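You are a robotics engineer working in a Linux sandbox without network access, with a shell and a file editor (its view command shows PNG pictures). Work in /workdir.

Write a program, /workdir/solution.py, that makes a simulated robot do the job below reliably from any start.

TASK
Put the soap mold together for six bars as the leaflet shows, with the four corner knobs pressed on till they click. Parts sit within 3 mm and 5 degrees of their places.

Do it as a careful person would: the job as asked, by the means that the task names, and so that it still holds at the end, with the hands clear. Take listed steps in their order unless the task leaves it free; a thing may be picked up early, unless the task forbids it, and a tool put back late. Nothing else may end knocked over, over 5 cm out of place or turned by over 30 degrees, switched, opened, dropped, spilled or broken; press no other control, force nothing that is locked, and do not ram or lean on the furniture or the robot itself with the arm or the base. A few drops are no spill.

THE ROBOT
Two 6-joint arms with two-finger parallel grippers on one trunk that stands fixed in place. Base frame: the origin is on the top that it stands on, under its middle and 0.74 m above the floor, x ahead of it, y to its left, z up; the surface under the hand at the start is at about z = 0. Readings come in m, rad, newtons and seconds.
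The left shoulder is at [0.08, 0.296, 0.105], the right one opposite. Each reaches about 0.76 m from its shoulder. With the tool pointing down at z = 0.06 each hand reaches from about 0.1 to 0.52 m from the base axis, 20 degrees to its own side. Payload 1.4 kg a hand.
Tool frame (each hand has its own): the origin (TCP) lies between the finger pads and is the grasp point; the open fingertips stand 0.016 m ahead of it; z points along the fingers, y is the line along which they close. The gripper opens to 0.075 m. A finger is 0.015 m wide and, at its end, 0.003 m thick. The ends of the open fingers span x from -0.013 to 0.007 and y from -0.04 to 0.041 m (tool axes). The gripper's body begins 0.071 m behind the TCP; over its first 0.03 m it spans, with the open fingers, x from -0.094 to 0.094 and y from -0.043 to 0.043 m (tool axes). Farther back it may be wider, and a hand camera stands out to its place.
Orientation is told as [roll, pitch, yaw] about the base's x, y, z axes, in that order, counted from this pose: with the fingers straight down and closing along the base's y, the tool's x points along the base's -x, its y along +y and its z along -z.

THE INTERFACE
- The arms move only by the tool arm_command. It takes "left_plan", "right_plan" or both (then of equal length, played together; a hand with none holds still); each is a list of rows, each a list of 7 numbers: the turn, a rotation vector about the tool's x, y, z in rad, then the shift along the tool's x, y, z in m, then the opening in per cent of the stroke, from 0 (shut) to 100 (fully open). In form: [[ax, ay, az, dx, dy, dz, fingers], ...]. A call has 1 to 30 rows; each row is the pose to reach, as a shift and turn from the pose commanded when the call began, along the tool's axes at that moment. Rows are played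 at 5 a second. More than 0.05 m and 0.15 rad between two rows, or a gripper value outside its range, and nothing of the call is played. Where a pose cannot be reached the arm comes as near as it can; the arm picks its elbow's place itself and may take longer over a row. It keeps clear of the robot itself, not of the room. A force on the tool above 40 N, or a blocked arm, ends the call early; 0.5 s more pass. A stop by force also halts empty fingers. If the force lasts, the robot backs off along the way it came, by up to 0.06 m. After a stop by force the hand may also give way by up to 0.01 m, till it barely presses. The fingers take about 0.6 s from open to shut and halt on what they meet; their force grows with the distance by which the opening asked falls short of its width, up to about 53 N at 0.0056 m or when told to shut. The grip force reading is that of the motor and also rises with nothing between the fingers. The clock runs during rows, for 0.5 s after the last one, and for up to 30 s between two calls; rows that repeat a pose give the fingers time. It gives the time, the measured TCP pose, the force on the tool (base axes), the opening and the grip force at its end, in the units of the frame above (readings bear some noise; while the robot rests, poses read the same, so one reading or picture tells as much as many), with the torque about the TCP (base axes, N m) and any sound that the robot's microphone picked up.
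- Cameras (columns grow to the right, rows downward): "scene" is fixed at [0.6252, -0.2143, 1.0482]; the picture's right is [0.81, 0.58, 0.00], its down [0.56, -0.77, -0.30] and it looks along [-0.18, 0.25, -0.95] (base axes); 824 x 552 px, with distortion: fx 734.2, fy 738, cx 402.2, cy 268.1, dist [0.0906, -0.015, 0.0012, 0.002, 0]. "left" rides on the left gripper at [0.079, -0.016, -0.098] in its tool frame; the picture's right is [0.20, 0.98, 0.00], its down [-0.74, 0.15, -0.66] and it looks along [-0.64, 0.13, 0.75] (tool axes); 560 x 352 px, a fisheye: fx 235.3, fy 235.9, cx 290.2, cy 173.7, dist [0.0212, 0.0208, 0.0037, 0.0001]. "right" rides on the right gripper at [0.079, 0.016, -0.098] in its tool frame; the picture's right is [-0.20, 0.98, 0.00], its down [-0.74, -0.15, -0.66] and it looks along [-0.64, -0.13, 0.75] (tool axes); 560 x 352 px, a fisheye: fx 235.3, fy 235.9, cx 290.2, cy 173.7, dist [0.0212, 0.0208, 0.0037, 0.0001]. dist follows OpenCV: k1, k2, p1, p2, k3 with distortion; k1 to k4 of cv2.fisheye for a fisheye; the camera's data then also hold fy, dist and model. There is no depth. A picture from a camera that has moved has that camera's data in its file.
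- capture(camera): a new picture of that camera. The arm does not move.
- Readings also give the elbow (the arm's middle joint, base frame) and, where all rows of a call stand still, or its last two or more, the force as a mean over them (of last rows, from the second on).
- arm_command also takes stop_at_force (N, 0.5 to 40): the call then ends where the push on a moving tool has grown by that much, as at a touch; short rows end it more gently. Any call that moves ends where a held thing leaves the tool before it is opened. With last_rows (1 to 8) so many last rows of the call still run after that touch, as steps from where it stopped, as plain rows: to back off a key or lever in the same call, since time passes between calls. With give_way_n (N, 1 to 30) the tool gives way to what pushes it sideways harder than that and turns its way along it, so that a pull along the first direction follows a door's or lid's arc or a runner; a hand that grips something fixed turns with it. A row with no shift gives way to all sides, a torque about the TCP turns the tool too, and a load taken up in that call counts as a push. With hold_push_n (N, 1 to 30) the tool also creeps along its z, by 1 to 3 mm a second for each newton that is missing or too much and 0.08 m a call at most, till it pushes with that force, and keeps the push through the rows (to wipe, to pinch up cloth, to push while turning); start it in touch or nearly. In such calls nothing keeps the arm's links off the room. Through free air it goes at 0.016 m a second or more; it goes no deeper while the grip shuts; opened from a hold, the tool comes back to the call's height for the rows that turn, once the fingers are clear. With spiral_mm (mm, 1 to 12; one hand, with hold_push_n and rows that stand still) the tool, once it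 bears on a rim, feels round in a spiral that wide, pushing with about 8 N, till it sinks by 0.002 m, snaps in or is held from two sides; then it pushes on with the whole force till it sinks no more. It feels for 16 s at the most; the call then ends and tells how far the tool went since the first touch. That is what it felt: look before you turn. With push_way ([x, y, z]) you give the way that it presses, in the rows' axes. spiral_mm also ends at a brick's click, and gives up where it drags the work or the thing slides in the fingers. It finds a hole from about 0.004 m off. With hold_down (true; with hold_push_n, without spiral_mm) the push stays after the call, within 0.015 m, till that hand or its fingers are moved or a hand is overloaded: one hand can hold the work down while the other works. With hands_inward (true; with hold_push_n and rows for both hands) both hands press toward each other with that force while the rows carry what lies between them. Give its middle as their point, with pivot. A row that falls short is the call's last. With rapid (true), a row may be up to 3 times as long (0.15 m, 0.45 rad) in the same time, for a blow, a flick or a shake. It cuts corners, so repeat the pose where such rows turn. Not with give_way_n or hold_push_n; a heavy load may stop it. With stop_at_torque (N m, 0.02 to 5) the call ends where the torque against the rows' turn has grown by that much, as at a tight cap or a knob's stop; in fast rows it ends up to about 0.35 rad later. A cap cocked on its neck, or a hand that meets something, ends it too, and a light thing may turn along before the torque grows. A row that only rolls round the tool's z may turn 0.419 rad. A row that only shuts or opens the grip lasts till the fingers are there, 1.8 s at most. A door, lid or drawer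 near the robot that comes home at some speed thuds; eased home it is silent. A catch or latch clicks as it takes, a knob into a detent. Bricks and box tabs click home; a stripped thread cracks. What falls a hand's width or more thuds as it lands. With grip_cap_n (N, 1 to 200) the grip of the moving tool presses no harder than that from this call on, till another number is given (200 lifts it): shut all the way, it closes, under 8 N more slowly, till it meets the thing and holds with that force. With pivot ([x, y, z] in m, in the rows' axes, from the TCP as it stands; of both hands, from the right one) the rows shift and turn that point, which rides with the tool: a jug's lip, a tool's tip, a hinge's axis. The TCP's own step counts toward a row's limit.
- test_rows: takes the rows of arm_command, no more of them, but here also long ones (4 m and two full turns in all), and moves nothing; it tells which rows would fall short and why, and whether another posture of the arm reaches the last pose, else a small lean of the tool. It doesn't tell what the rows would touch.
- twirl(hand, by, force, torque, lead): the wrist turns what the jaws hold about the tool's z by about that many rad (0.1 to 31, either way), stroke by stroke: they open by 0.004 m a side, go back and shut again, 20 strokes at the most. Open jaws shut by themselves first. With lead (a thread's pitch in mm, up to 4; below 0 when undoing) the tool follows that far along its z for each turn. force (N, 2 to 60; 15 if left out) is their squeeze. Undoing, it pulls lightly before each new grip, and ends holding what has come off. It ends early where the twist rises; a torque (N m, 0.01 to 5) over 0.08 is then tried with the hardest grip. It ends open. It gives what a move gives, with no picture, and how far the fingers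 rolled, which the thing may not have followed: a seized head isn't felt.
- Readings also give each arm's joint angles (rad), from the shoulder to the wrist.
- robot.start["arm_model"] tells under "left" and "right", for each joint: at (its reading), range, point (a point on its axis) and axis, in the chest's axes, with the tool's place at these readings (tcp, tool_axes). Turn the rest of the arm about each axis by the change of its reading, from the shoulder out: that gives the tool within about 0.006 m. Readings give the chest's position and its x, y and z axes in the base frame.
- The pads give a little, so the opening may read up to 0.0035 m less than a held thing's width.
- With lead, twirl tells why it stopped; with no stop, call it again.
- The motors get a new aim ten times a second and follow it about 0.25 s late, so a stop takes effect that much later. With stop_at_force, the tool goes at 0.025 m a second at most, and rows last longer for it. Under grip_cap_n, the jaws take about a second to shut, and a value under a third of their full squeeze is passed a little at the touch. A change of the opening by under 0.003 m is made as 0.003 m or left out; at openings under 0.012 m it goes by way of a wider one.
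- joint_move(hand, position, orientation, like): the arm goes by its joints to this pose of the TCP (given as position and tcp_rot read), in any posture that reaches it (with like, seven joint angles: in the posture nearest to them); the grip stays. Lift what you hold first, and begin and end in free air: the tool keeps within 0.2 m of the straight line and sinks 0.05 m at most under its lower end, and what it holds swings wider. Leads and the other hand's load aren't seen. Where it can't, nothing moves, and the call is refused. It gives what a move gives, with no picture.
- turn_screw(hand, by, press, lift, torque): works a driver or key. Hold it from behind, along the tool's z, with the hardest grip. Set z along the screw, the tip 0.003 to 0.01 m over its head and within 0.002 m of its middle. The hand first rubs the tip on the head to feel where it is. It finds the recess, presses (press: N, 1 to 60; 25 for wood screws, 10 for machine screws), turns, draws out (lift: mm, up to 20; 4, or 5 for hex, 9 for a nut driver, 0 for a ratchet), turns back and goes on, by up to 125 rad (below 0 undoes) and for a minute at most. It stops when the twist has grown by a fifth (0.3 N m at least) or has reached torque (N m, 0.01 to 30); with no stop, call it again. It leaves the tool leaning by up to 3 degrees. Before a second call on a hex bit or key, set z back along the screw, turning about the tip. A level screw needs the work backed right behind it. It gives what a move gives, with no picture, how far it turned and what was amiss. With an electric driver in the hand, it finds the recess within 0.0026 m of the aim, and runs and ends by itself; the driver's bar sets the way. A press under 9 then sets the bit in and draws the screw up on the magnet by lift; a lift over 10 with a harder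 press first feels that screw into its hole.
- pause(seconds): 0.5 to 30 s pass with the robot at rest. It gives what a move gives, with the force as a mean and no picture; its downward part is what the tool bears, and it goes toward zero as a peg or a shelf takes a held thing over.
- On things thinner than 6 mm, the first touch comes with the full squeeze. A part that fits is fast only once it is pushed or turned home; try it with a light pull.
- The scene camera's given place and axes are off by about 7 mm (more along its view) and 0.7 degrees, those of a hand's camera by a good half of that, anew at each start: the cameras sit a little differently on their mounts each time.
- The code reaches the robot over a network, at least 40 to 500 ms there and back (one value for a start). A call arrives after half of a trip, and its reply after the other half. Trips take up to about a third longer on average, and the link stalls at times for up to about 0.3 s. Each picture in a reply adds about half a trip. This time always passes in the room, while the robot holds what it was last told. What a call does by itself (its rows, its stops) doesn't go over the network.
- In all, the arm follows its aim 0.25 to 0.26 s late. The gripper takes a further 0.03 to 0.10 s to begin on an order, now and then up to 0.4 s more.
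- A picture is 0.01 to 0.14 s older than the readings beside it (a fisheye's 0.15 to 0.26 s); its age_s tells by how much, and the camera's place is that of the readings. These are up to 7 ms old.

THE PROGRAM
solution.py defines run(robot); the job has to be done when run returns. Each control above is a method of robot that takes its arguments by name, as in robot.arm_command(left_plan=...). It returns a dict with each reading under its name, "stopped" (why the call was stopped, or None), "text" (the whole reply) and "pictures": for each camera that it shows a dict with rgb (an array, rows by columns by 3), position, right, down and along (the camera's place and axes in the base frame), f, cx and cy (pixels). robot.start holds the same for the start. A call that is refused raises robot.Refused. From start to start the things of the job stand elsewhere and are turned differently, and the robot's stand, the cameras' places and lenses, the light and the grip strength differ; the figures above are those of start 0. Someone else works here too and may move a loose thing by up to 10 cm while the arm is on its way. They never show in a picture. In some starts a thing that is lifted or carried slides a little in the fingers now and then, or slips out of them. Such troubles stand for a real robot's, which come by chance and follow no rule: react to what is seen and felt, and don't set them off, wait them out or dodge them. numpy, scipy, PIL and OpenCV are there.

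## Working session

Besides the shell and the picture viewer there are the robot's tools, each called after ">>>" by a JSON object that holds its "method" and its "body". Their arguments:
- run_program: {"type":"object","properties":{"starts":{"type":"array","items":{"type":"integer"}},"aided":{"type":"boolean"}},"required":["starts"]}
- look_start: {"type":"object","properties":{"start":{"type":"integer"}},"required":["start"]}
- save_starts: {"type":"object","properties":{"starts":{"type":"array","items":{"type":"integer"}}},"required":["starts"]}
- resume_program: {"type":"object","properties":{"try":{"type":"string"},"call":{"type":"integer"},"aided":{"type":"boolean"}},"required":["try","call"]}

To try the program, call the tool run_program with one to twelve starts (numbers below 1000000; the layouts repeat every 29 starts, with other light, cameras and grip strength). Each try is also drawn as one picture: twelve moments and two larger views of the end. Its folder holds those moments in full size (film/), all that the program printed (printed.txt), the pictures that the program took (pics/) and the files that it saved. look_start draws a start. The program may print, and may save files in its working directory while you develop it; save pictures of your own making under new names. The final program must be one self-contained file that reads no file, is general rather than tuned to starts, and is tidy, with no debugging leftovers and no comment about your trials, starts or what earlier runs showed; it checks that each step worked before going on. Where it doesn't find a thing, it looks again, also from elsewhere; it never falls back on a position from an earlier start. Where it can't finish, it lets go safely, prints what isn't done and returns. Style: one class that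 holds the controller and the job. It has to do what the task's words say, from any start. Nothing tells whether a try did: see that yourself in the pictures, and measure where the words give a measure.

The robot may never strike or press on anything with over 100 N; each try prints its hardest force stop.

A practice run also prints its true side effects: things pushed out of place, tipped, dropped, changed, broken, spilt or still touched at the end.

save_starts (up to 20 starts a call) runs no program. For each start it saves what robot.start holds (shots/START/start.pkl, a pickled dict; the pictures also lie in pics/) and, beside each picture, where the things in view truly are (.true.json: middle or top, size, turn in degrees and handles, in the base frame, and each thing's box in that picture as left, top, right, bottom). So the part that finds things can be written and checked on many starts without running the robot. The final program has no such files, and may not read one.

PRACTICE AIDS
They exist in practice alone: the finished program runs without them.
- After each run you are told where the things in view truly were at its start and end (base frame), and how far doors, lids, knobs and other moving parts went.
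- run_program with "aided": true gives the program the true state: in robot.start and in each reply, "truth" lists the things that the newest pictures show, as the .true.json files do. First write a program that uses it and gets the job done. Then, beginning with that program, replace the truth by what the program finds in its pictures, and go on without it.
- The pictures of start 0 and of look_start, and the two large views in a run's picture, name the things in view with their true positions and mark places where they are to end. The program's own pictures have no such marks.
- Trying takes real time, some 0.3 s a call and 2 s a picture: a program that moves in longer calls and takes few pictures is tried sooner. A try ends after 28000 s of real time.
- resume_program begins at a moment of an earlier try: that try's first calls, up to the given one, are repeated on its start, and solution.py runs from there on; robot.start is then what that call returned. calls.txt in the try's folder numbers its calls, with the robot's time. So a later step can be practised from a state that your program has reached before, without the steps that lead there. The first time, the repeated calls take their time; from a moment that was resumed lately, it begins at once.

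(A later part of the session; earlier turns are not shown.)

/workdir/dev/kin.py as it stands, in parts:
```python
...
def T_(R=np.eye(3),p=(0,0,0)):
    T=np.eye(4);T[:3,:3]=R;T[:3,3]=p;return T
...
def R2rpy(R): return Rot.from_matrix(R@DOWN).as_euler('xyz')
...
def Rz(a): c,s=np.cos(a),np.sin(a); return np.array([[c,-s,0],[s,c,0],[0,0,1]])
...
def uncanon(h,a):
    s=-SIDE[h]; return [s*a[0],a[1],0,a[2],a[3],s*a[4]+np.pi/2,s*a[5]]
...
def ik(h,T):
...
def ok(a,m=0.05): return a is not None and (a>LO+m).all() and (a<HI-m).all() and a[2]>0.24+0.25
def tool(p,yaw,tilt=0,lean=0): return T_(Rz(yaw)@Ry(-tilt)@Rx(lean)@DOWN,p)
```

>>> {"method": "run_program", "body": {"starts": [2], "aided": true}}

```text
start 2: the program ran to its end; ended at 22 s after 37 calls; force stops 0; side effects: none; picture: runs/004_start2/film.png
truly, at the start (base frame, m): soap mold base middle [0.32, 0.205, 0.042], turned -1.0 degrees; long mold wall middle [0.338, -0.102, 0.035], turned -91.0 degrees; short mold wall middle [0.438, 0.547, 0.035], turned 0.0 degrees; cross divider middle [0.438, 0.443, 0.045], turned 0.0 degrees; long mold wall middle [0.408, -0.103, 0.035], turned -91.0 degrees; short mold wall middle [0.438, 0.495, 0.035], turned 0.0 degrees; cross divider middle [0.438, 0.391, 0.045], turned 0.0 degrees; long divider middle [0.478, -0.105, 0.035], turned -91.0 degrees; corner knob middle [0.31, 0.58, 0.019], turned -180.0 degrees; corner knob middle [0.328, 0.495, 0.019], turned -90.0 degrees; corner knob middle [0.308, 0.372, 0.019], turned 5.0 degrees; corner knob middle [0.353, 0.352, 0.015], turned 112.0 degrees; teal washcloth middle [0.355, -0.28, 0.023], its own corners [[0.35, -0.289, 0.003], [0.463, -0.302, 0.005], [0.404, -0.333, 0.036],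 [0.226, -0.307, 0.003]], 26% lying open; parts board middle [0.403, -0.103, 0.012], turned -91.0 degrees; parts board middle [0.393, 0.475, 0.012], turned -90.0 degrees
truly, at the end (base frame, m): soap mold base middle [0.32, 0.205, 0.042], turned -1.0 degrees; long mold wall middle [0.338, -0.102, 0.035], turned -91.0 degrees; short mold wall middle [0.438, 0.547, 0.035], turned 0.0 degrees; cross divider middle [0.438, 0.443, 0.045], turned 0.0 degrees; long mold wall middle [0.408, -0.103, 0.035], turned -91.0 degrees; short mold wall middle [0.438, 0.495, 0.035], turned 0.0 degrees; cross divider middle [0.438, 0.391, 0.045], turned 0.0 degrees; long divider middle [0.478, -0.105, 0.035], turned -91.0 degrees; corner knob middle [0.31, 0.58, 0.019], turned -180.0 degrees; corner knob middle [0.328, 0.495, 0.019], turned -90.0 degrees; corner knob middle [0.308, 0.372, 0.019], turned 5.0 degrees; corner knob middle [0.353, 0.352, 0.015], turned 112.0 degrees; parts board middle [0.403, -0.103, 0.012], turned -91.0 degrees; teal washcloth middle [0.355, -0.28, 0.023], its own corners [[0.35, -0.289, 0.003], [0.463, -0.302, 0.005], [0.404, -0.333, 0.036], [0.226, -0.307, 0.003]], 26% lying open; parts board middle [0.393, 0.475, 0.012], turned -90.0 degrees; soap mold leaflet middle [0.64, 0.231, 0.133], turned -90.0 degrees
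94 -0.0097  0.0018  0.0017] [-5.6, 2.2, -2.5] None
go [0.36  0.205 0.11 ] [-0.3223  0.0157  1.8655  0.928  -0.1086 -0.3041] True
 t 14.9 err [-0.0005 -0.0021 -0.0015] dq [-0.0037  0.0123 -0.0085  0.007   0.0053 -0.0009] [3.4, -1.6, 1.9] None
go [0.36 0.3  0.2 ] [ 0.     -0.1741  1.7241  1.0681 -0.      0.    ] True
 t 16.0 err [ 0.0001  0.0001 -0.0012] dq [-0.      0.0011  0.0019 -0.0031 -0.0002 -0.    ] [-3.4, -1.3, -4.5] None
go [ 0.36 -0.2   0.18] [ 0.3188 -0.0497  1.6704  1.0848 -0.0128 -0.0274] True
 t 17.2 err [0.0002 0.0007 0.0004] dq [-0.0008  0.0027 -0.0034  0.0022 -0.005   0.0034] [5.3, 0.4, 3.5] None
go [ 0.4  -0.1   0.11] [0.5137 0.4892 1.2562 1.2438 0.0854 0.5072] True
 t 18.4 err [-0.0003 -0.0001 -0.0015] dq [-0.0007  0.0008  0.0038 -0.0008 -0.0012 -0.0032] [-1.8, -1.8, -1.4] None
go [ 0.47 -0.1   0.1 ] [0.4692 0.5943 1.1453 1.088  0.1553 0.4446] True
 t 19.3 err [-0.0019  0.001   0.0009] dq [-0.0002 -0.0023 -0.0003  0.005  -0.0091  0.0004] [-8.8, -4.2, -3.0] None
go [ 0.36 -0.1   0.1 ] [ 0.6162  0.3454  1.4995  1.172  -0.1224 -0.7724] True
 t 20.7 err [ 0.0022  0.0005 -0.0013] dq [-0.0022  0.0086 -0.0055 -0.004   0.0016  0.0044] [-0.2, -1.3, -1.4] None
clock: 22.2
left_position: [0.3603, 0.2999, 0.199]
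left_tcp_rot: [0.002, -0.524, 0.0]
left_force: [0.1, -0.5, -1.6]
left_mean force: [-0.93, -0.22, -0.99]
left_moment: [0.03, -0.02, 0.01]
left_finger_gap: 0.075
left_grip_force: 0.0
left_joint angles: [0.002, -0.173, 0.0, 1.726, 1.065, 1.574, 0.002]
left_elbow: [0.0351, 0.3002, 0.365]
right_position: [0.3597, -0.1021, 0.1074]
right_tcp_rot: [0.002, -0.171, 1.396]
right_force: [1.2, 0.9, -0.6]
right_mean force: [1.66, 0.82, -0.38]
right_moment: [-0.02, -0.02, -0.03]
right_finger_gap: 0.0
right_grip_force: 40.5
right_joint angles: [0.613, 0.342, 0.0, 1.475, 1.204, 1.449, -0.777]
right_elbow: [0.149, -0.237, 0.3541]
right joints allow a turn about the tool's z of: [2.967, -1.222]
chest position: [0.0, -0.0001, 0.1049]
chest axes: [[1.0, 0.0, 0.0], [0.0, 1.0, 0.0], [0.0, 0.0, 1.0]] dict_keys(['stopped', 'text', 'clock', 'left_position', 'left_tcp_rot', 'left_force', 'left_mean force', 'left_moment', 'left_finger_gap', 'left_grip_force', 'left_joint angles', 'left_elbow', 'right_position', 'right_tcp_rot', 'right_force', 'right_mean force', 'right_moment', 'right_finger_gap', 'right_grip_force', 'right_joint angles', 'right_elbow', "right joints allow a turn about the tool's z of", 'chest position', 'chest axes', 'truth', 'pictures']) dict_keys([])
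```

```bash
cd /workdir; ls runs/004_start2 runs/004_start2/pics | head -30; head -5 runs/004_start2/printed.txt | cut -c1-600; grep -E "^go|^ t|refused" runs/004_start2/printed.txt | cut -c1-170; head -8 runs/004_start2/calls.txt | cut -c1-200
```

```text
runs/004_start2:
calls.txt
film
film.png
log.pkl
pics
printed.txt
solution.py

runs/004_start2/pics:
000_left.json
000_left.png
000_right.json
000_right.png
000_scene.json
000_scene.png
002_left.json
002_left.png
004_left.json
004_left.png
006_left.json
006_left.png
008_left.json
008_left.png
011_left.json
011_left.png
013_left.json
013_left.png
015_left.json
015_left.png
/workdir/runs/004_start2 ['.link', 'solution.py', 'printed.txt', 'pics'] True ['Refused', 'start']
go [0.25 0.55 0.18] [ 0.962  -0.0381  1.6549  1.1253  0.1804  0.4018] True
clock: 1.0
left_position: [0.249, 0.5509, 0.1836]
left_tcp_rot: [0.005, -0.443, 0.522]
go [0.25 0.55 0.18] [ 0.962  -0.0381  1.6549  1.1253  0.1804  0.4018] True
 t 1.0 err [-0.001   0.0009  0.0036] dq [ 0.003  -0.0039 -0.0089  0.0057 -0.0006  0.0052] [0.3, 1.0, 2.0] None
go [0.4  0.5  0.18] [0.5736 0.2949 1.2733 1.2    0.2314 0.5297] True
 t 2.2 err [0.0005 0.     0.0024] dq [-0.0016 -0.0069  0.0027 -0.006  -0.0026 -0.0057] [-6.5, -4.1, -4.1] None
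go [0.42  0.46  0.125] [0.4188 0.4071 1.3186 1.1758 0.1054 0.4061] True
 t 3.2 err [0.     0.0007 0.0006] dq [ 0.0022  0.0009 -0.0046  0.0022  0.0024  0.0039] [1.7, 0.9, 0.3] None
go [0.4   0.4   0.125] [ 0.3789  0.4329  1.296   1.4126 -0.     -0.8429] True
 t 4.6 err [ 0.0002 -0.0001  0.0004] dq [ 0.0011 -0.0019  0.001  -0.0006  0.0048  0.0049] [-3.8, -1.7, -2.1] None
go [0.36 0.22 0.2 ] [-0.2885 -0.0449  1.5823  1.1838 -0.1205 -0.2627] True
 t 5.9 err [ 0.0006 -0.0009 -0.0005] dq [ 0.0005  0.0049 -0.0043  0.0012  0.0053 -0.0023] [0.9, 0.2, 2.5] None
go [0.33  0.205 0.13 ] [-0.2938  0.2134  1.5686  1.3595 -0.     -0.2938] True
 t 7.0 err [ 0.0011  0.0013 -0.0013] dq [ 0.0038 -0.0044  0.0094 -0.0125 -0.0022  0.0058] [1.9, 0.1, 0.1] None
go [0.3   0.205 0.12 ] [-0.3228  0.1037  1.7361  1.3018 -0.     -0.3228] True
 t 8.0 err [0.0006 0.0013 0.0003] dq [ 0.0018  0.0083 -0.0081  0.0092 -0.0032  0.0048] [3.1, -0.4, 1.9] None
go [0.3  0.26 0.11] [-0.1274  0.2153  1.6905  1.409   0.0221 -0.1255] True
 t 9.0 err [-0.0003  0.0002 -0.0004] dq [-0.0016 -0.0063  0.0055 -0.006  -0.0063 -0.0075] [-7.6, -0.4, -2.8] None
go [0.33 0.26 0.11] [-0.1082  0.4886  1.391   1.6092  0.0369 -0.1017] False
go [0.27 0.26 0.11] [-0.1562 -0.0547  1.9383  1.258  -0.     -0.1562] True
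 t 10.1 err [0.0007 0.0005 0.    ] dq [ 0.0062  0.0097 -0.0083  0.006   0.0048  0.0022] [2.6, -0.8, 1.2] None
go [0.27 0.2  0.11] [-0.4981  0.011   1.8741  1.2565 -0.      0.2873] True
 t 11.2 err [-0.0023  0.001  -0.0002] dq [ 0.0041 -0.006   0.0059  0.0015  0.0068 -0.0013] [-2.3, 1.5, -2.8] None
go [0.32 0.18 0.11] [-0.5627  0.1356  1.7399  1.2661 -0.      1.0081] True
 t 12.3 err [-0.0003  0.0011 -0.0003] dq [ 0.0037 -0.0066  0.0091 -0.0061  0.0038  0.0029] [-5.6, 2.7, -2.8] None
go [0.4  0.15 0.11] [-0.5185  0.4693  1.3026  1.3697 -0.      1.0523] True
 t 13.5 err [ 0.     -0.0007  0.001 ] dq [-0.0015 -0.0103  0.0094 -0.0097  0.0018  0.0017] [-5.6, 2.2, -2.5] None
go [0.36  0.205 0.11 ] [-0.3223  0.0157  1.8655  0.928  -0.1086 -0.3041] True
 t 14.9 err [-0.0005 -0.0021 -0.0015] dq [-0.0037  0.0123 -0.0085  0.007   0.0053 -0.0009] [3.4, -1.6, 1.9] None
go [0.36 0.3  0.2 ] [ 0.     -0.1741  1.7241  1.0681 -0.      0.    ] True
 t 16.0 err [ 0.0001  0.0001 -0.0012] dq [-0.      0.0011  0.0019 -0.0031 -0.0002 -0.    ] [-3.4, -1.3, -4.5] None
go [ 0.36 -0.2   0.18] [ 0.3188 -0.0497  1.6704  1.0848 -0.0128 -0.0274] True
 t 17.2 err [0.0002 0.0007 0.0004] dq [-0.0008  0.0027 -0.0034  0.0022 -0.005   0.0034] [5.3, 0.4, 3.5] None
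go [ 0.4  -0.1   0.11] [0.5137 0.4892 1.2562 1.2438 0.0854 0.5072] True
 t 18.4 err [-0.0003 -0.0001 -0.0015] dq [-0.0007  0.0008  0.0038 -0.0008 -0.0012 -0.0032] [-1.8, -1.8, -1.4] None
go [ 0.47 -0.1   0.1 ] [0.4692 0.5943 1.1453 1.088  0.1553 0.4446] True
 t 19.3 err [-0.0019  0.001   0.0009] dq [-0.0002 -0.0023 -0.0003  0.005  -0.0091  0.0004] [-8.8, -4.2, -3.0] None
go [ 0.36 -0.1   0.1 ] [ 0.6162  0.3454  1.4995  1.172  -0.1224 -0.7724] True
 t 20.7 err [ 0.0022  0.0005 -0.0013] dq [-0.0022  0.0086 -0.0055 -0.004   0.0016  0.0044] [-0.2, -1.3, -1.4] None
1 1.0 s joint_move
2 1.1 s capture
3 2.2 s joint_move
4 2.2 s capture
5 3.2 s joint_move
6 3.2 s capture
7 4.6 s joint_move
8 4.7 s capture
```

```bash
cd /workdir; cat > dev/mont.py <<'EOF'
import sys,cv2,numpy as np
def mont(ims,cols,out,scale=1):
    ims=[cv2.resize(i,None,fx=scale,fy=scale,interpolation=cv2.INTER_CUBIC if scale>1 else cv2.INTER_AREA) if scale!=1 else i for i in ims]
    h=max(i.shape[0] for i in ims);w=max(i.shape[1] for i in ims)
    rows=(len(ims)+cols-1)//cols
    M=np.zeros((rows*h,cols*w,3),np.uint8)
    for k,i in enumerate(ims): M[k//cols*h:k//cols*h+i.shape[0],k%cols*w:k%cols*w+i.shape[1]]=i
    cv2.imwrite(out,M)
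if __name__=='__main__':
    cols=int(sys.argv[1]);sc=float(sys.argv[2]);ims=[]
    for f in sys.argv[3:]:
        i=cv2.imread(f);cv2.putText(i,f.split('/')[-1][:-4],(3,14),0,0.5,(0,255,255),1);ims.append(i)
    mont(ims,cols,'/workdir/dev/m.png',sc)
EOF
python3 dev/mont.py 3 1 $(ls runs/004_start2/pics/0*_left.png | tail -n +3 | head -12)
```

```text
(no output)
```

View /workdir/dev/m.png

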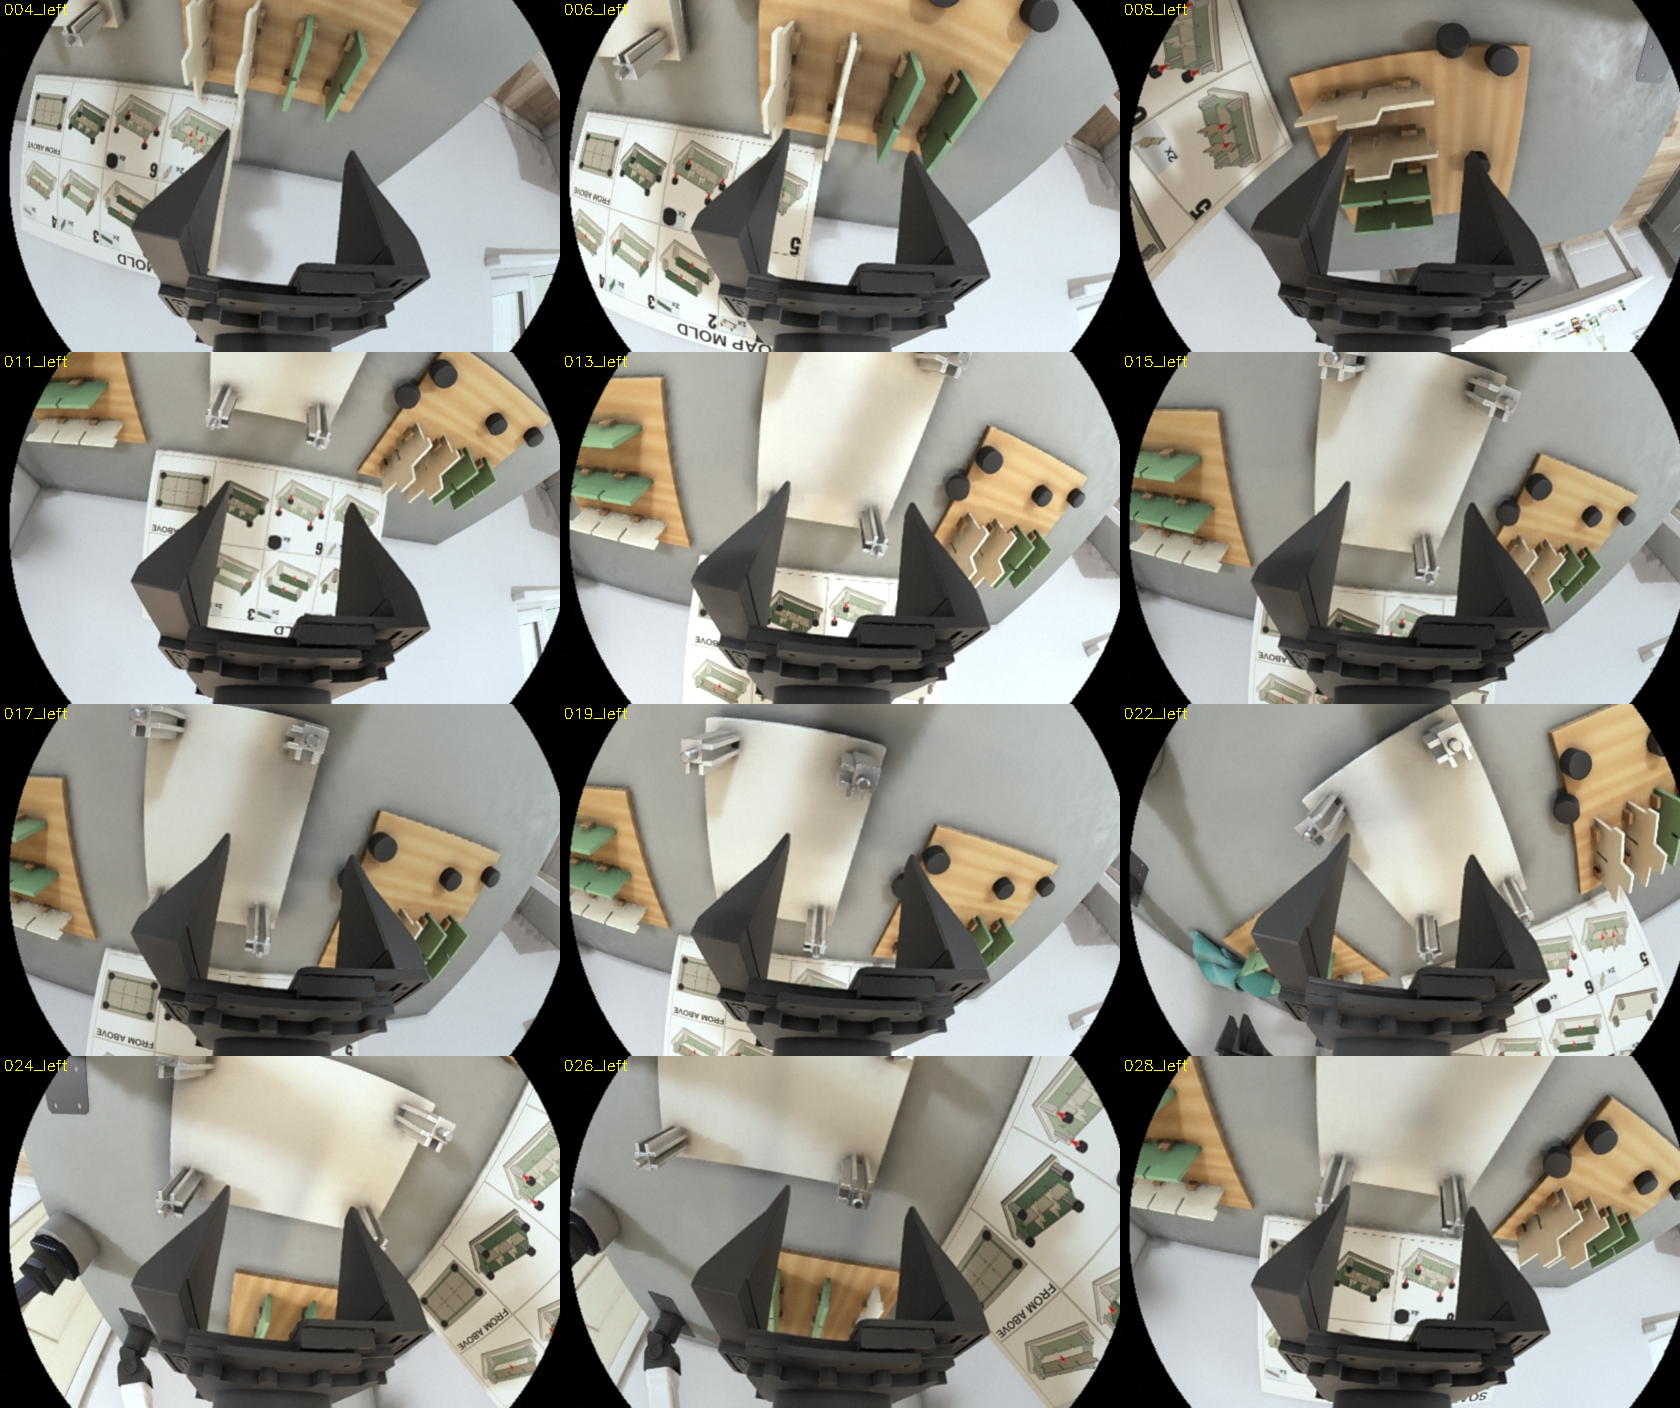

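```bash
cd /workdir; python3 - <<'EOF'
import sys; sys.path.insert(0,'dev')
from mont import *
P='runs/004_start2/pics/'
def c(f,x,y,s=40): 
    i=cv2.imread(P+f+'.png'); i=cv2.copyMakeBorder(i,s,s,s,s,0); return i[y:y+2*s,x:x+2*s]
mont([c('019_left',150,45),c('019_left',300,72),c('022_left',325,42),c('022_left',200,112),c('024_left',425,68),c('024_left',180,135),c('006_left',80,55),c('026_left',295,125)],4,'dev/m.png',5)
mont([cv2.imread(f) for f in sorted(__import__('glob').glob(P+'0*_right.png'))[1:]],2,'dev/m2.png',1.4)
EOF
```

```text
(no output)
```

View /workdir/dev/m.png

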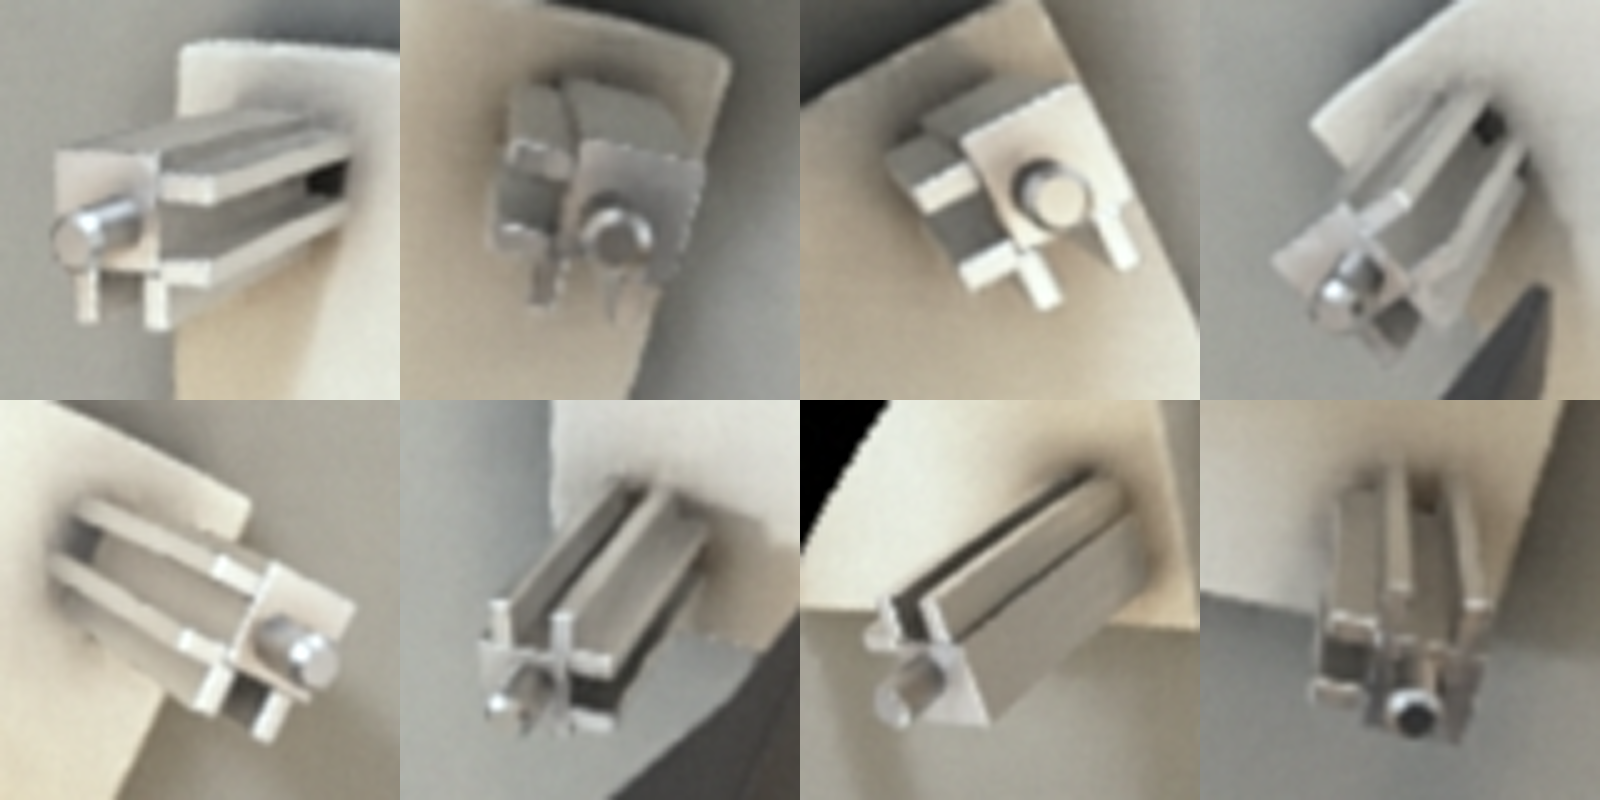

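View /workdir/dev/m2.png

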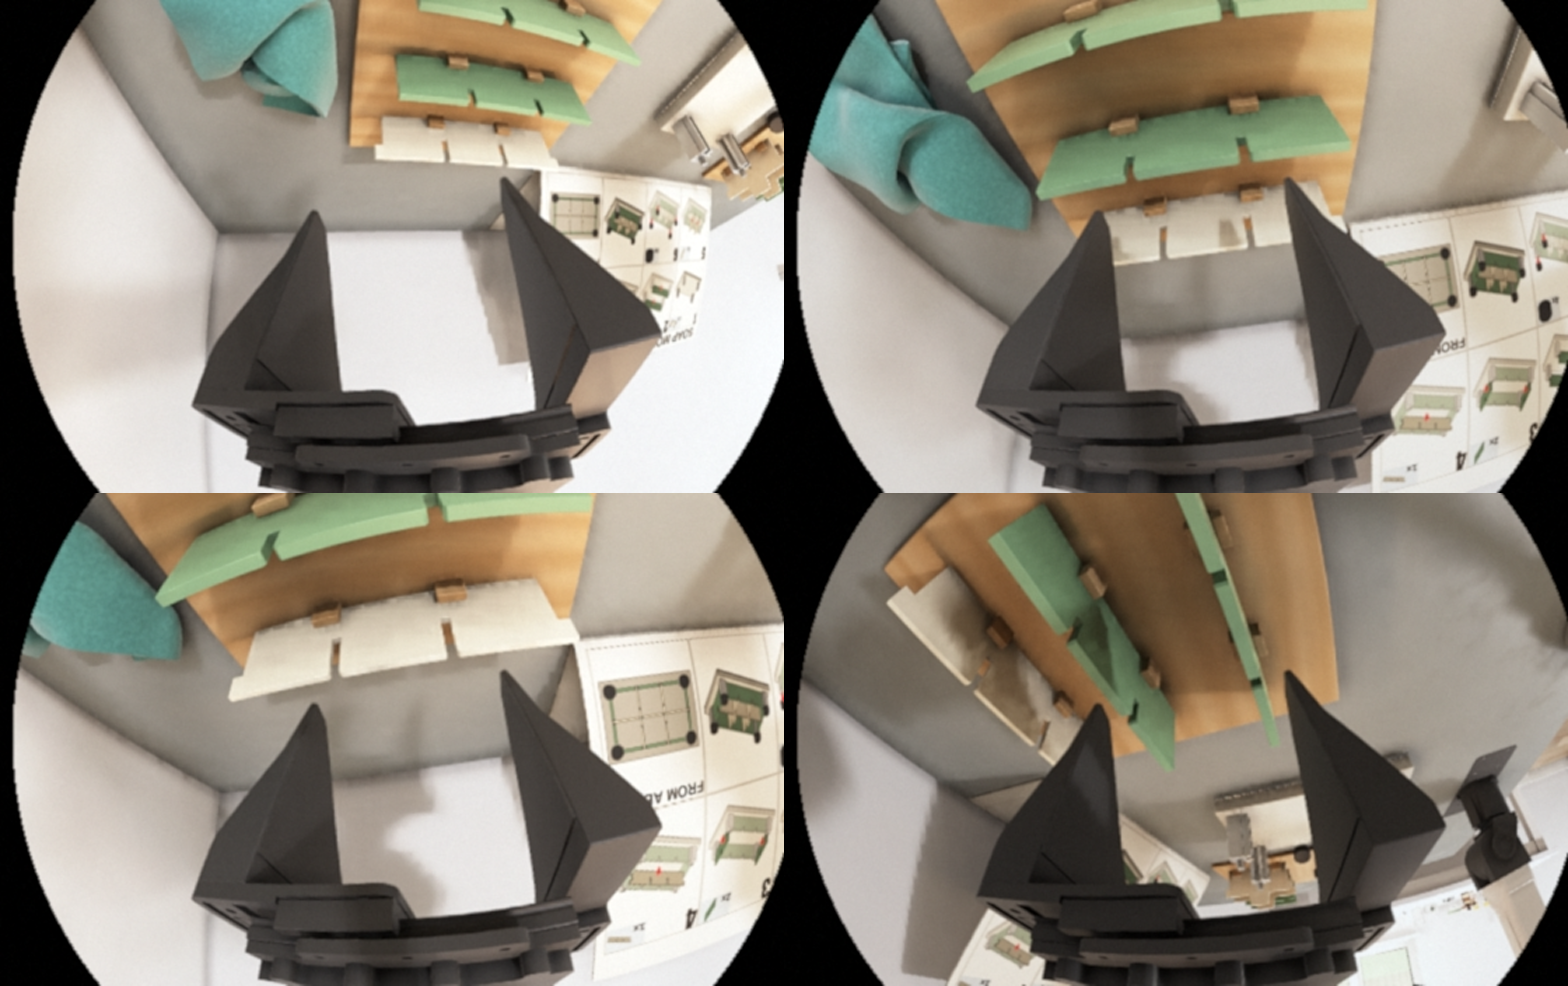

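```bash
cd /workdir; cat > dev/ex2.py <<'EOF'
import pickle, os, sys, time
def run(robot):
    log=[]
    def go(h,T,cap=True):
        a=ik(h,T)
        if not ok(a,0.0): print('no',T[:3,3],a);return
        try:
            r=robot.joint_move(hand=h,position=T[:3,3].tolist(),orientation=R2rpy(T[:3,:3]).tolist(),like=[float(x) for x in uncanon(h,a)])
        except robot.Refused as e:
            print('refused',e);return
        if r['stopped']: print(T[:3,3],r['stopped'])
        if cap:
            robot.pause(seconds=0.5)
            c=robot.capture(camera=h)
            log.append((h,T,r,c))
    np.set_printoptions(precision=4,suppress=True,linewidth=160)
    d=np.radians
    L='left'
    robot.arm_command(left_plan=[[0,0,0,0,0,0,0]]*4,right_plan=[[0,0,0,0,0,0,0]]*4)
    go(L,tool((0.25,0.60,0.12),d(60),d(0)))
    go(L,tool((0.33,0.66,0.05),d(60),d(10)))
    go(L,tool((0.33,0.66,0.05),d(10),d(30)))
    go(L,tool((0.30,0.68,0.04),d(90),d(30)))
    go(L,tool((0.30,0.66,0.14),d(60),d(20)),False)
    go(L,tool((0.44,0.44,0.14),d(0),d(20)),False)
    go(L,tool((0.45,0.42,0.10),d(-70),d(25)))
    go(L,tool((0.45,0.34,0.095),d(-80),d(30)))
    go(L,tool((0.44,0.34,0.13),d(-60),d(25)),False)
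    go(L,tool((0.44,0.50,0.12),d(0),d(25)),False)
    go(L,tool((0.44,0.50,0.10),d(70),d(25)))
    go(L,tool((0.44,0.45,0.15),d(0),d(25)),False)
    B=T_(Rz(d(20)),(0.331,0.217,0))
    go(L,B@tool((0,0,0.14),0,d(15)),False)
    for p,y,t in (((-0.02,0.02,0.05),-20,10),((-0.015,0.0,0.045),-37,20),((-0.005,0.02,0.045),-20,22),((-0.005,-0.02,0.045),15,22),((-0.02,-0.0,0.05),35,10),((-0.03,-0.0,0.05),0,0),((0.03,-0.02,0.05),-60,20)):
        go(L,B@tool(p,d(y),d(t)))
    go(L,B@tool((0,0,0.14),0,d(15)),False)
    go(L,tool((0.28,0.04,0.14),d(-40),d(25)),False)
    go(L,tool((0.30,0.05,0.05),d(-10),d(30)))
    go(L,tool((0.44,0.06,0.14),d(-10),d(30)),False)
    go(L,tool((0.44,0.06,0.05),d(-10),d(40)))
    go(L,tool((0.44,0.03,0.05),d(-45),d(30)))
    go(L,tool((0.44,0.06,0.16),d(-10),d(30)),False)
    go(L,tool((0.3,0.3,0.2),d(0),d(30)),False)
    R='right'
    go(R,tool((0.40,-0.2,0.16),d(20),d(25)),False)
    go(R,tool((0.52,-0.10,0.075),d(0),d(28)))
    go(R,tool((0.50,-0.15,0.08),d(0),d(25)))
    go(R,tool((0.43,-0.12,0.08),d(0),d(25)))
    go(R,tool((0.37,-0.12,0.08),d(0),d(25)))
    go(R,tool((0.35,0.0,0.10),d(60),d(35)),False)
    go(R,tool((0.35,0.08,0.045),d(70),d(35)))
    pickle.dump(log,open('log.pkl','wb'))
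EOF
cat dev/kin.py dev/ex2.py > solution.py
```

```text
(no output)
```

>>> {"method": "run_program", "body": {"starts": [22], "aided": true}}

```text
start 22: the program ran to its end; ended at 73 s after 80 calls; force stops 0; side effects: none; picture: runs/005_start22/film.png
truly, at the start (base frame, m): soap mold base middle [0.331, 0.217, 0.042], turned 20.0 degrees; long mold wall middle [0.335, -0.107, 0.035], turned -90.0 degrees; short mold wall middle [0.438, 0.547, 0.035], turned 0.0 degrees; cross divider middle [0.438, 0.443, 0.045], turned 0.0 degrees; long mold wall middle [0.405, -0.107, 0.035], turned -90.0 degrees; short mold wall middle [0.438, 0.495, 0.035], turned 0.0 degrees; cross divider middle [0.438, 0.391, 0.045], turned 0.0 degrees; long divider middle [0.475, -0.106, 0.035], turned -90.0 degrees; corner knob middle [0.379, 0.585, 0.019], turned -70.0 degrees; corner knob middle [0.295, 0.614, 0.014], turned 176.0 degrees; corner knob middle [0.352, 0.506, 0.019], turned 71.0 degrees; corner knob middle [0.31, 0.367, 0.019], turned -13.0 degrees; teal washcloth middle [0.355, -0.28, 0.023], its own corners [[0.35, -0.289, 0.003], [0.463, -0.302, 0.005], [0.404, -0.333, 0.036], [0.226, -0.307, 0.003]], 26% lying open; parts board middle [0.4, -0.107, 0.012], turned -90.0 degrees; parts board middle [0.393, 0.475, 0.012], turned -90.0 degrees
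truly, at the end (base frame, m): soap mold base middle [0.331, 0.217, 0.042], turned 20.0 degrees; long mold wall middle [0.327, -0.106, 0.035], turned -90.0 degrees; short mold wall middle [0.446, 0.529, 0.035], turned -3.0 degrees; cross divider middle [0.442, 0.422, 0.045], turned -3.0 degrees; long mold wall middle [0.397, -0.106, 0.035], turned -90.0 degrees; short mold wall middle [0.444, 0.477, 0.035], turned -3.0 degrees; cross divider middle [0.439, 0.37, 0.045], turned -3.0 degrees; long divider middle [0.467, -0.105, 0.035], turned -90.0 degrees; corner knob middle [0.388, 0.572, 0.019], turned -72.0 degrees; corner knob middle [0.295, 0.614, 0.014], turned 176.0 degrees; corner knob middle [0.358, 0.493, 0.019], turned 69.0 degrees; corner knob middle [0.311, 0.355, 0.019], turned -16.0 degrees; parts board middle [0.392, -0.105, 0.012], turned -90.0 degrees; parts board middle [0.398, 0.458, 0.012], turned -93.0 degrees; soap mold leaflet middle [0.641, 0.219, 0.133], turned -92.0 degrees; teal washcloth middle [0.355, -0.28, 0.023], its own corners [[0.35, -0.289, 0.003], [0.463, -0.302, 0.005], [0.404, -0.333, 0.036], [0.226, -0.307, 0.003]], 26% lying open
```

```bash
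cd /workdir; cat runs/005_start22/printed.txt; python3 dev/mont.py 3 1 $(ls runs/005_start22/pics/0*.png | tail -n +4 | head -12); cp dev/m.png dev/m2.png;  python3 dev/mont.py 3 1 $(ls runs/005_start22/pics/0*.png | tail -n +16 | head -12)
```

```text
(no output)
```

View /workdir/dev/m2.png

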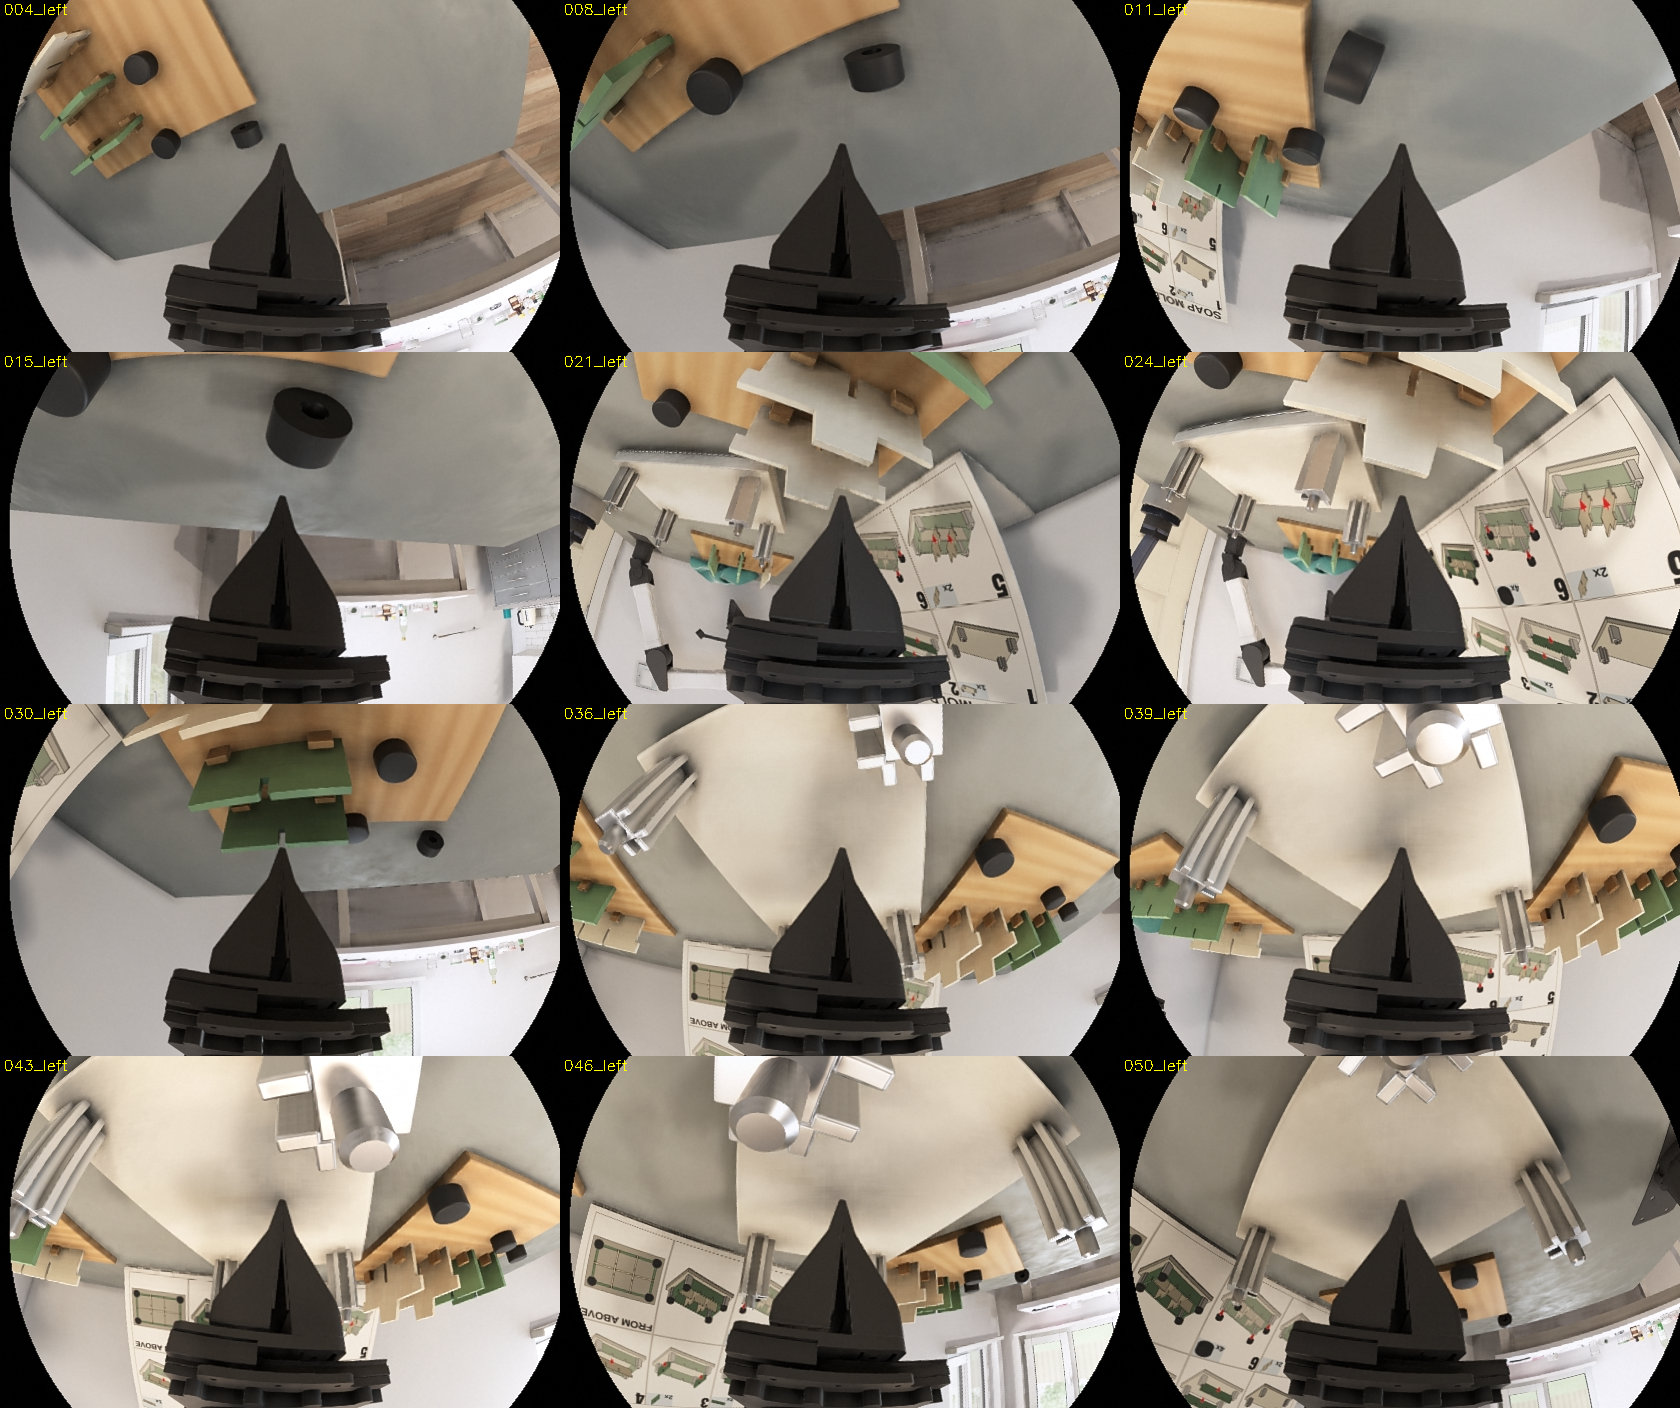

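View /workdir/dev/m.png

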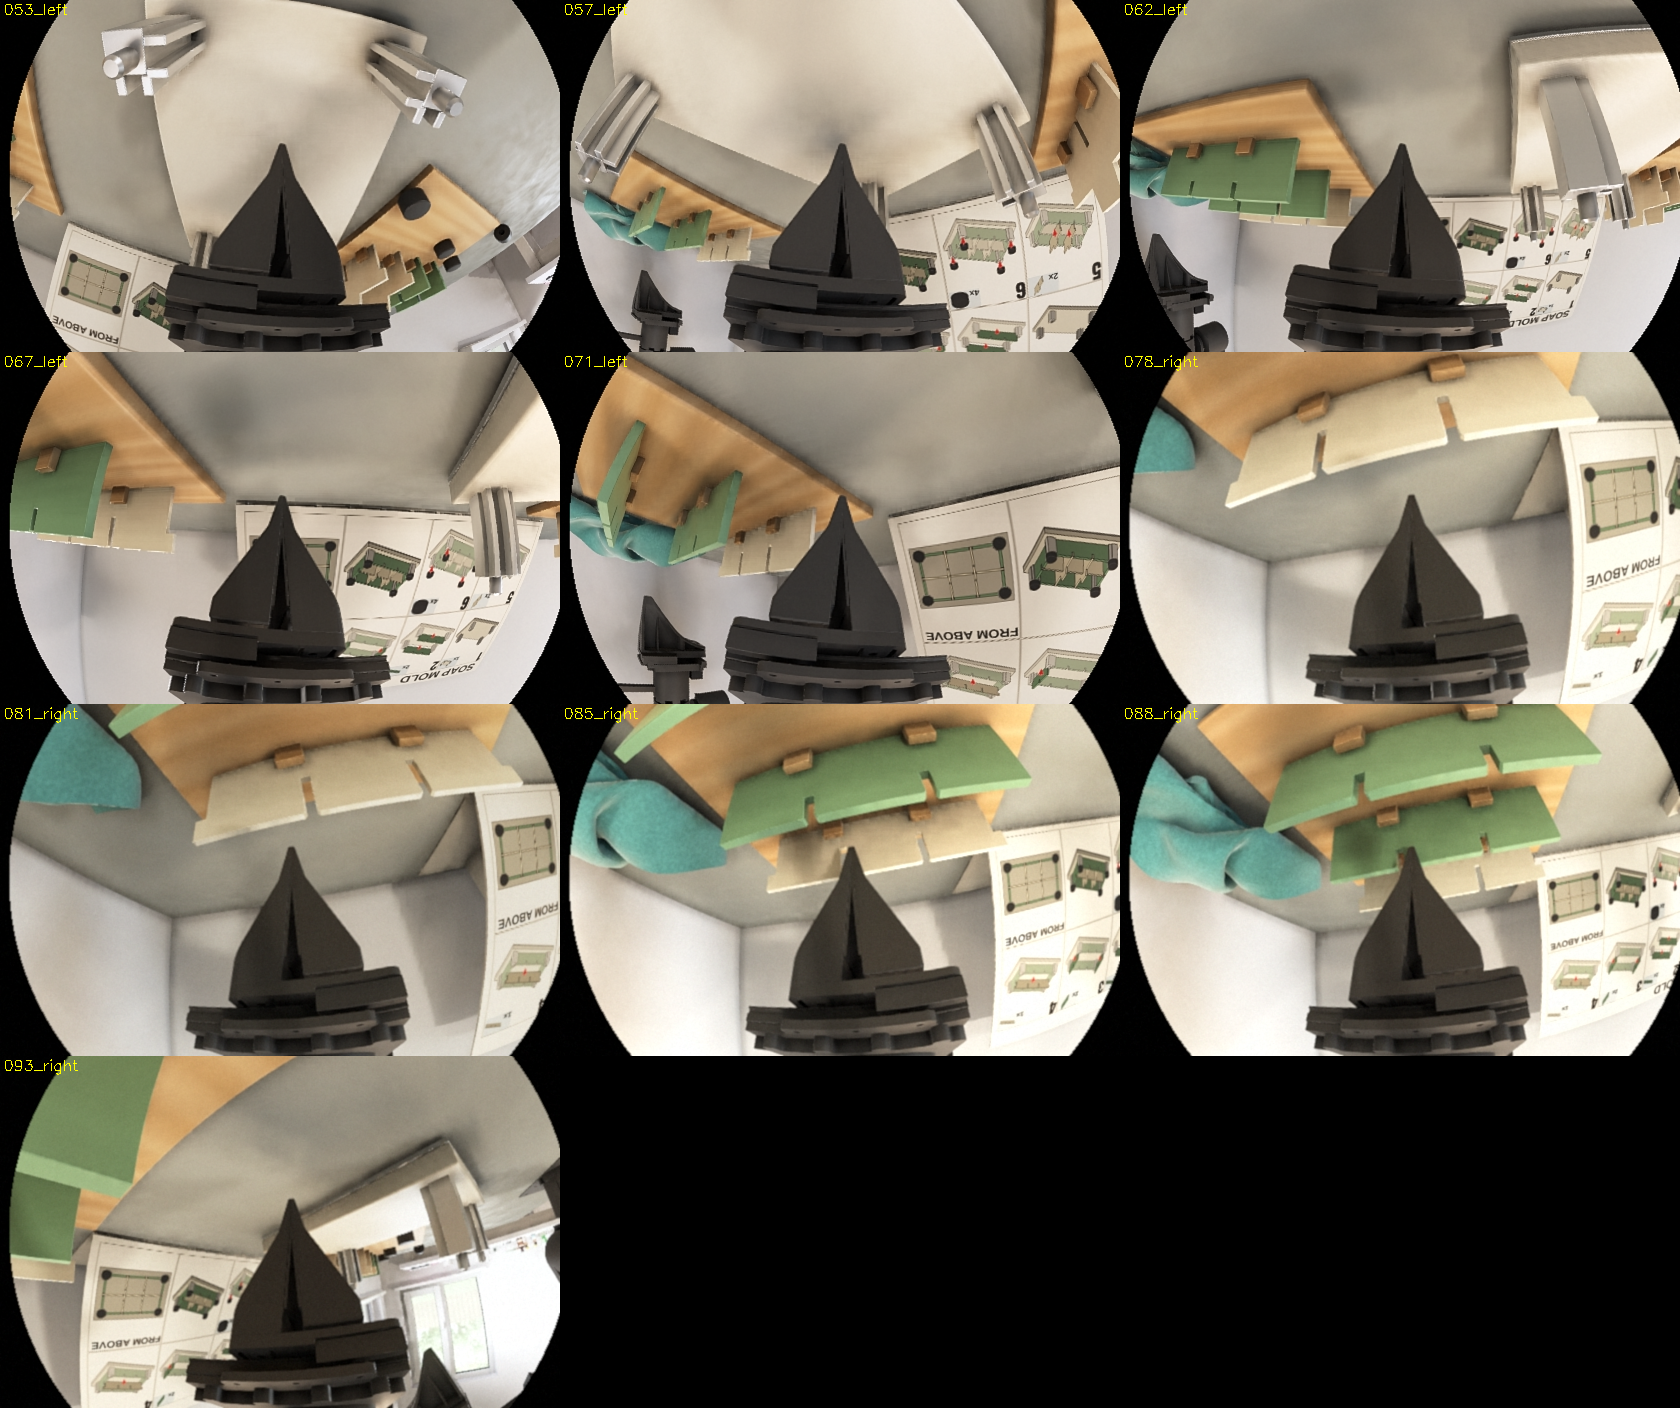

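```bash
cd /workdir; python3 - <<'EOF'
import sys; sys.path.insert(0,'dev')
from mont import *
P='runs/005_start22/pics/'
def c(f,x0,y0,w,h,s=5):
    i=cv2.imread(P+f+'.png')[y0:y0+h,x0:x0+w]; i=cv2.resize(i,None,fx=s,fy=s,interpolation=cv2.INTER_CUBIC)
    for x in range((x0+9)//10*10,x0+w,10):
        X=int((x-x0+.5)*s); cv2.line(i,(X,0),(X,6),(0,0,255),1)
        if x%20==0: cv2.putText(i,str(x),(X-12,18),0,0.4,(0,0,255),1)
    for y in range((y0+9)//10*10,y0+h,10):
        Y=int((y-y0+.5)*s); cv2.line(i,(0,Y),(6,Y),(0,0,255),1)
        if y%20==0: cv2.putText(i,str(y),(8,Y+4),0,0.4,(0,0,255),1)
    return i
mont([c('053_left',80,0,160,110),c('053_left',340,25,160,110),c('043_left',250,0,160,120),c('062_left',380,20,160,110)],2,'dev/m.png')
EOF
```

```text
(no output)
```

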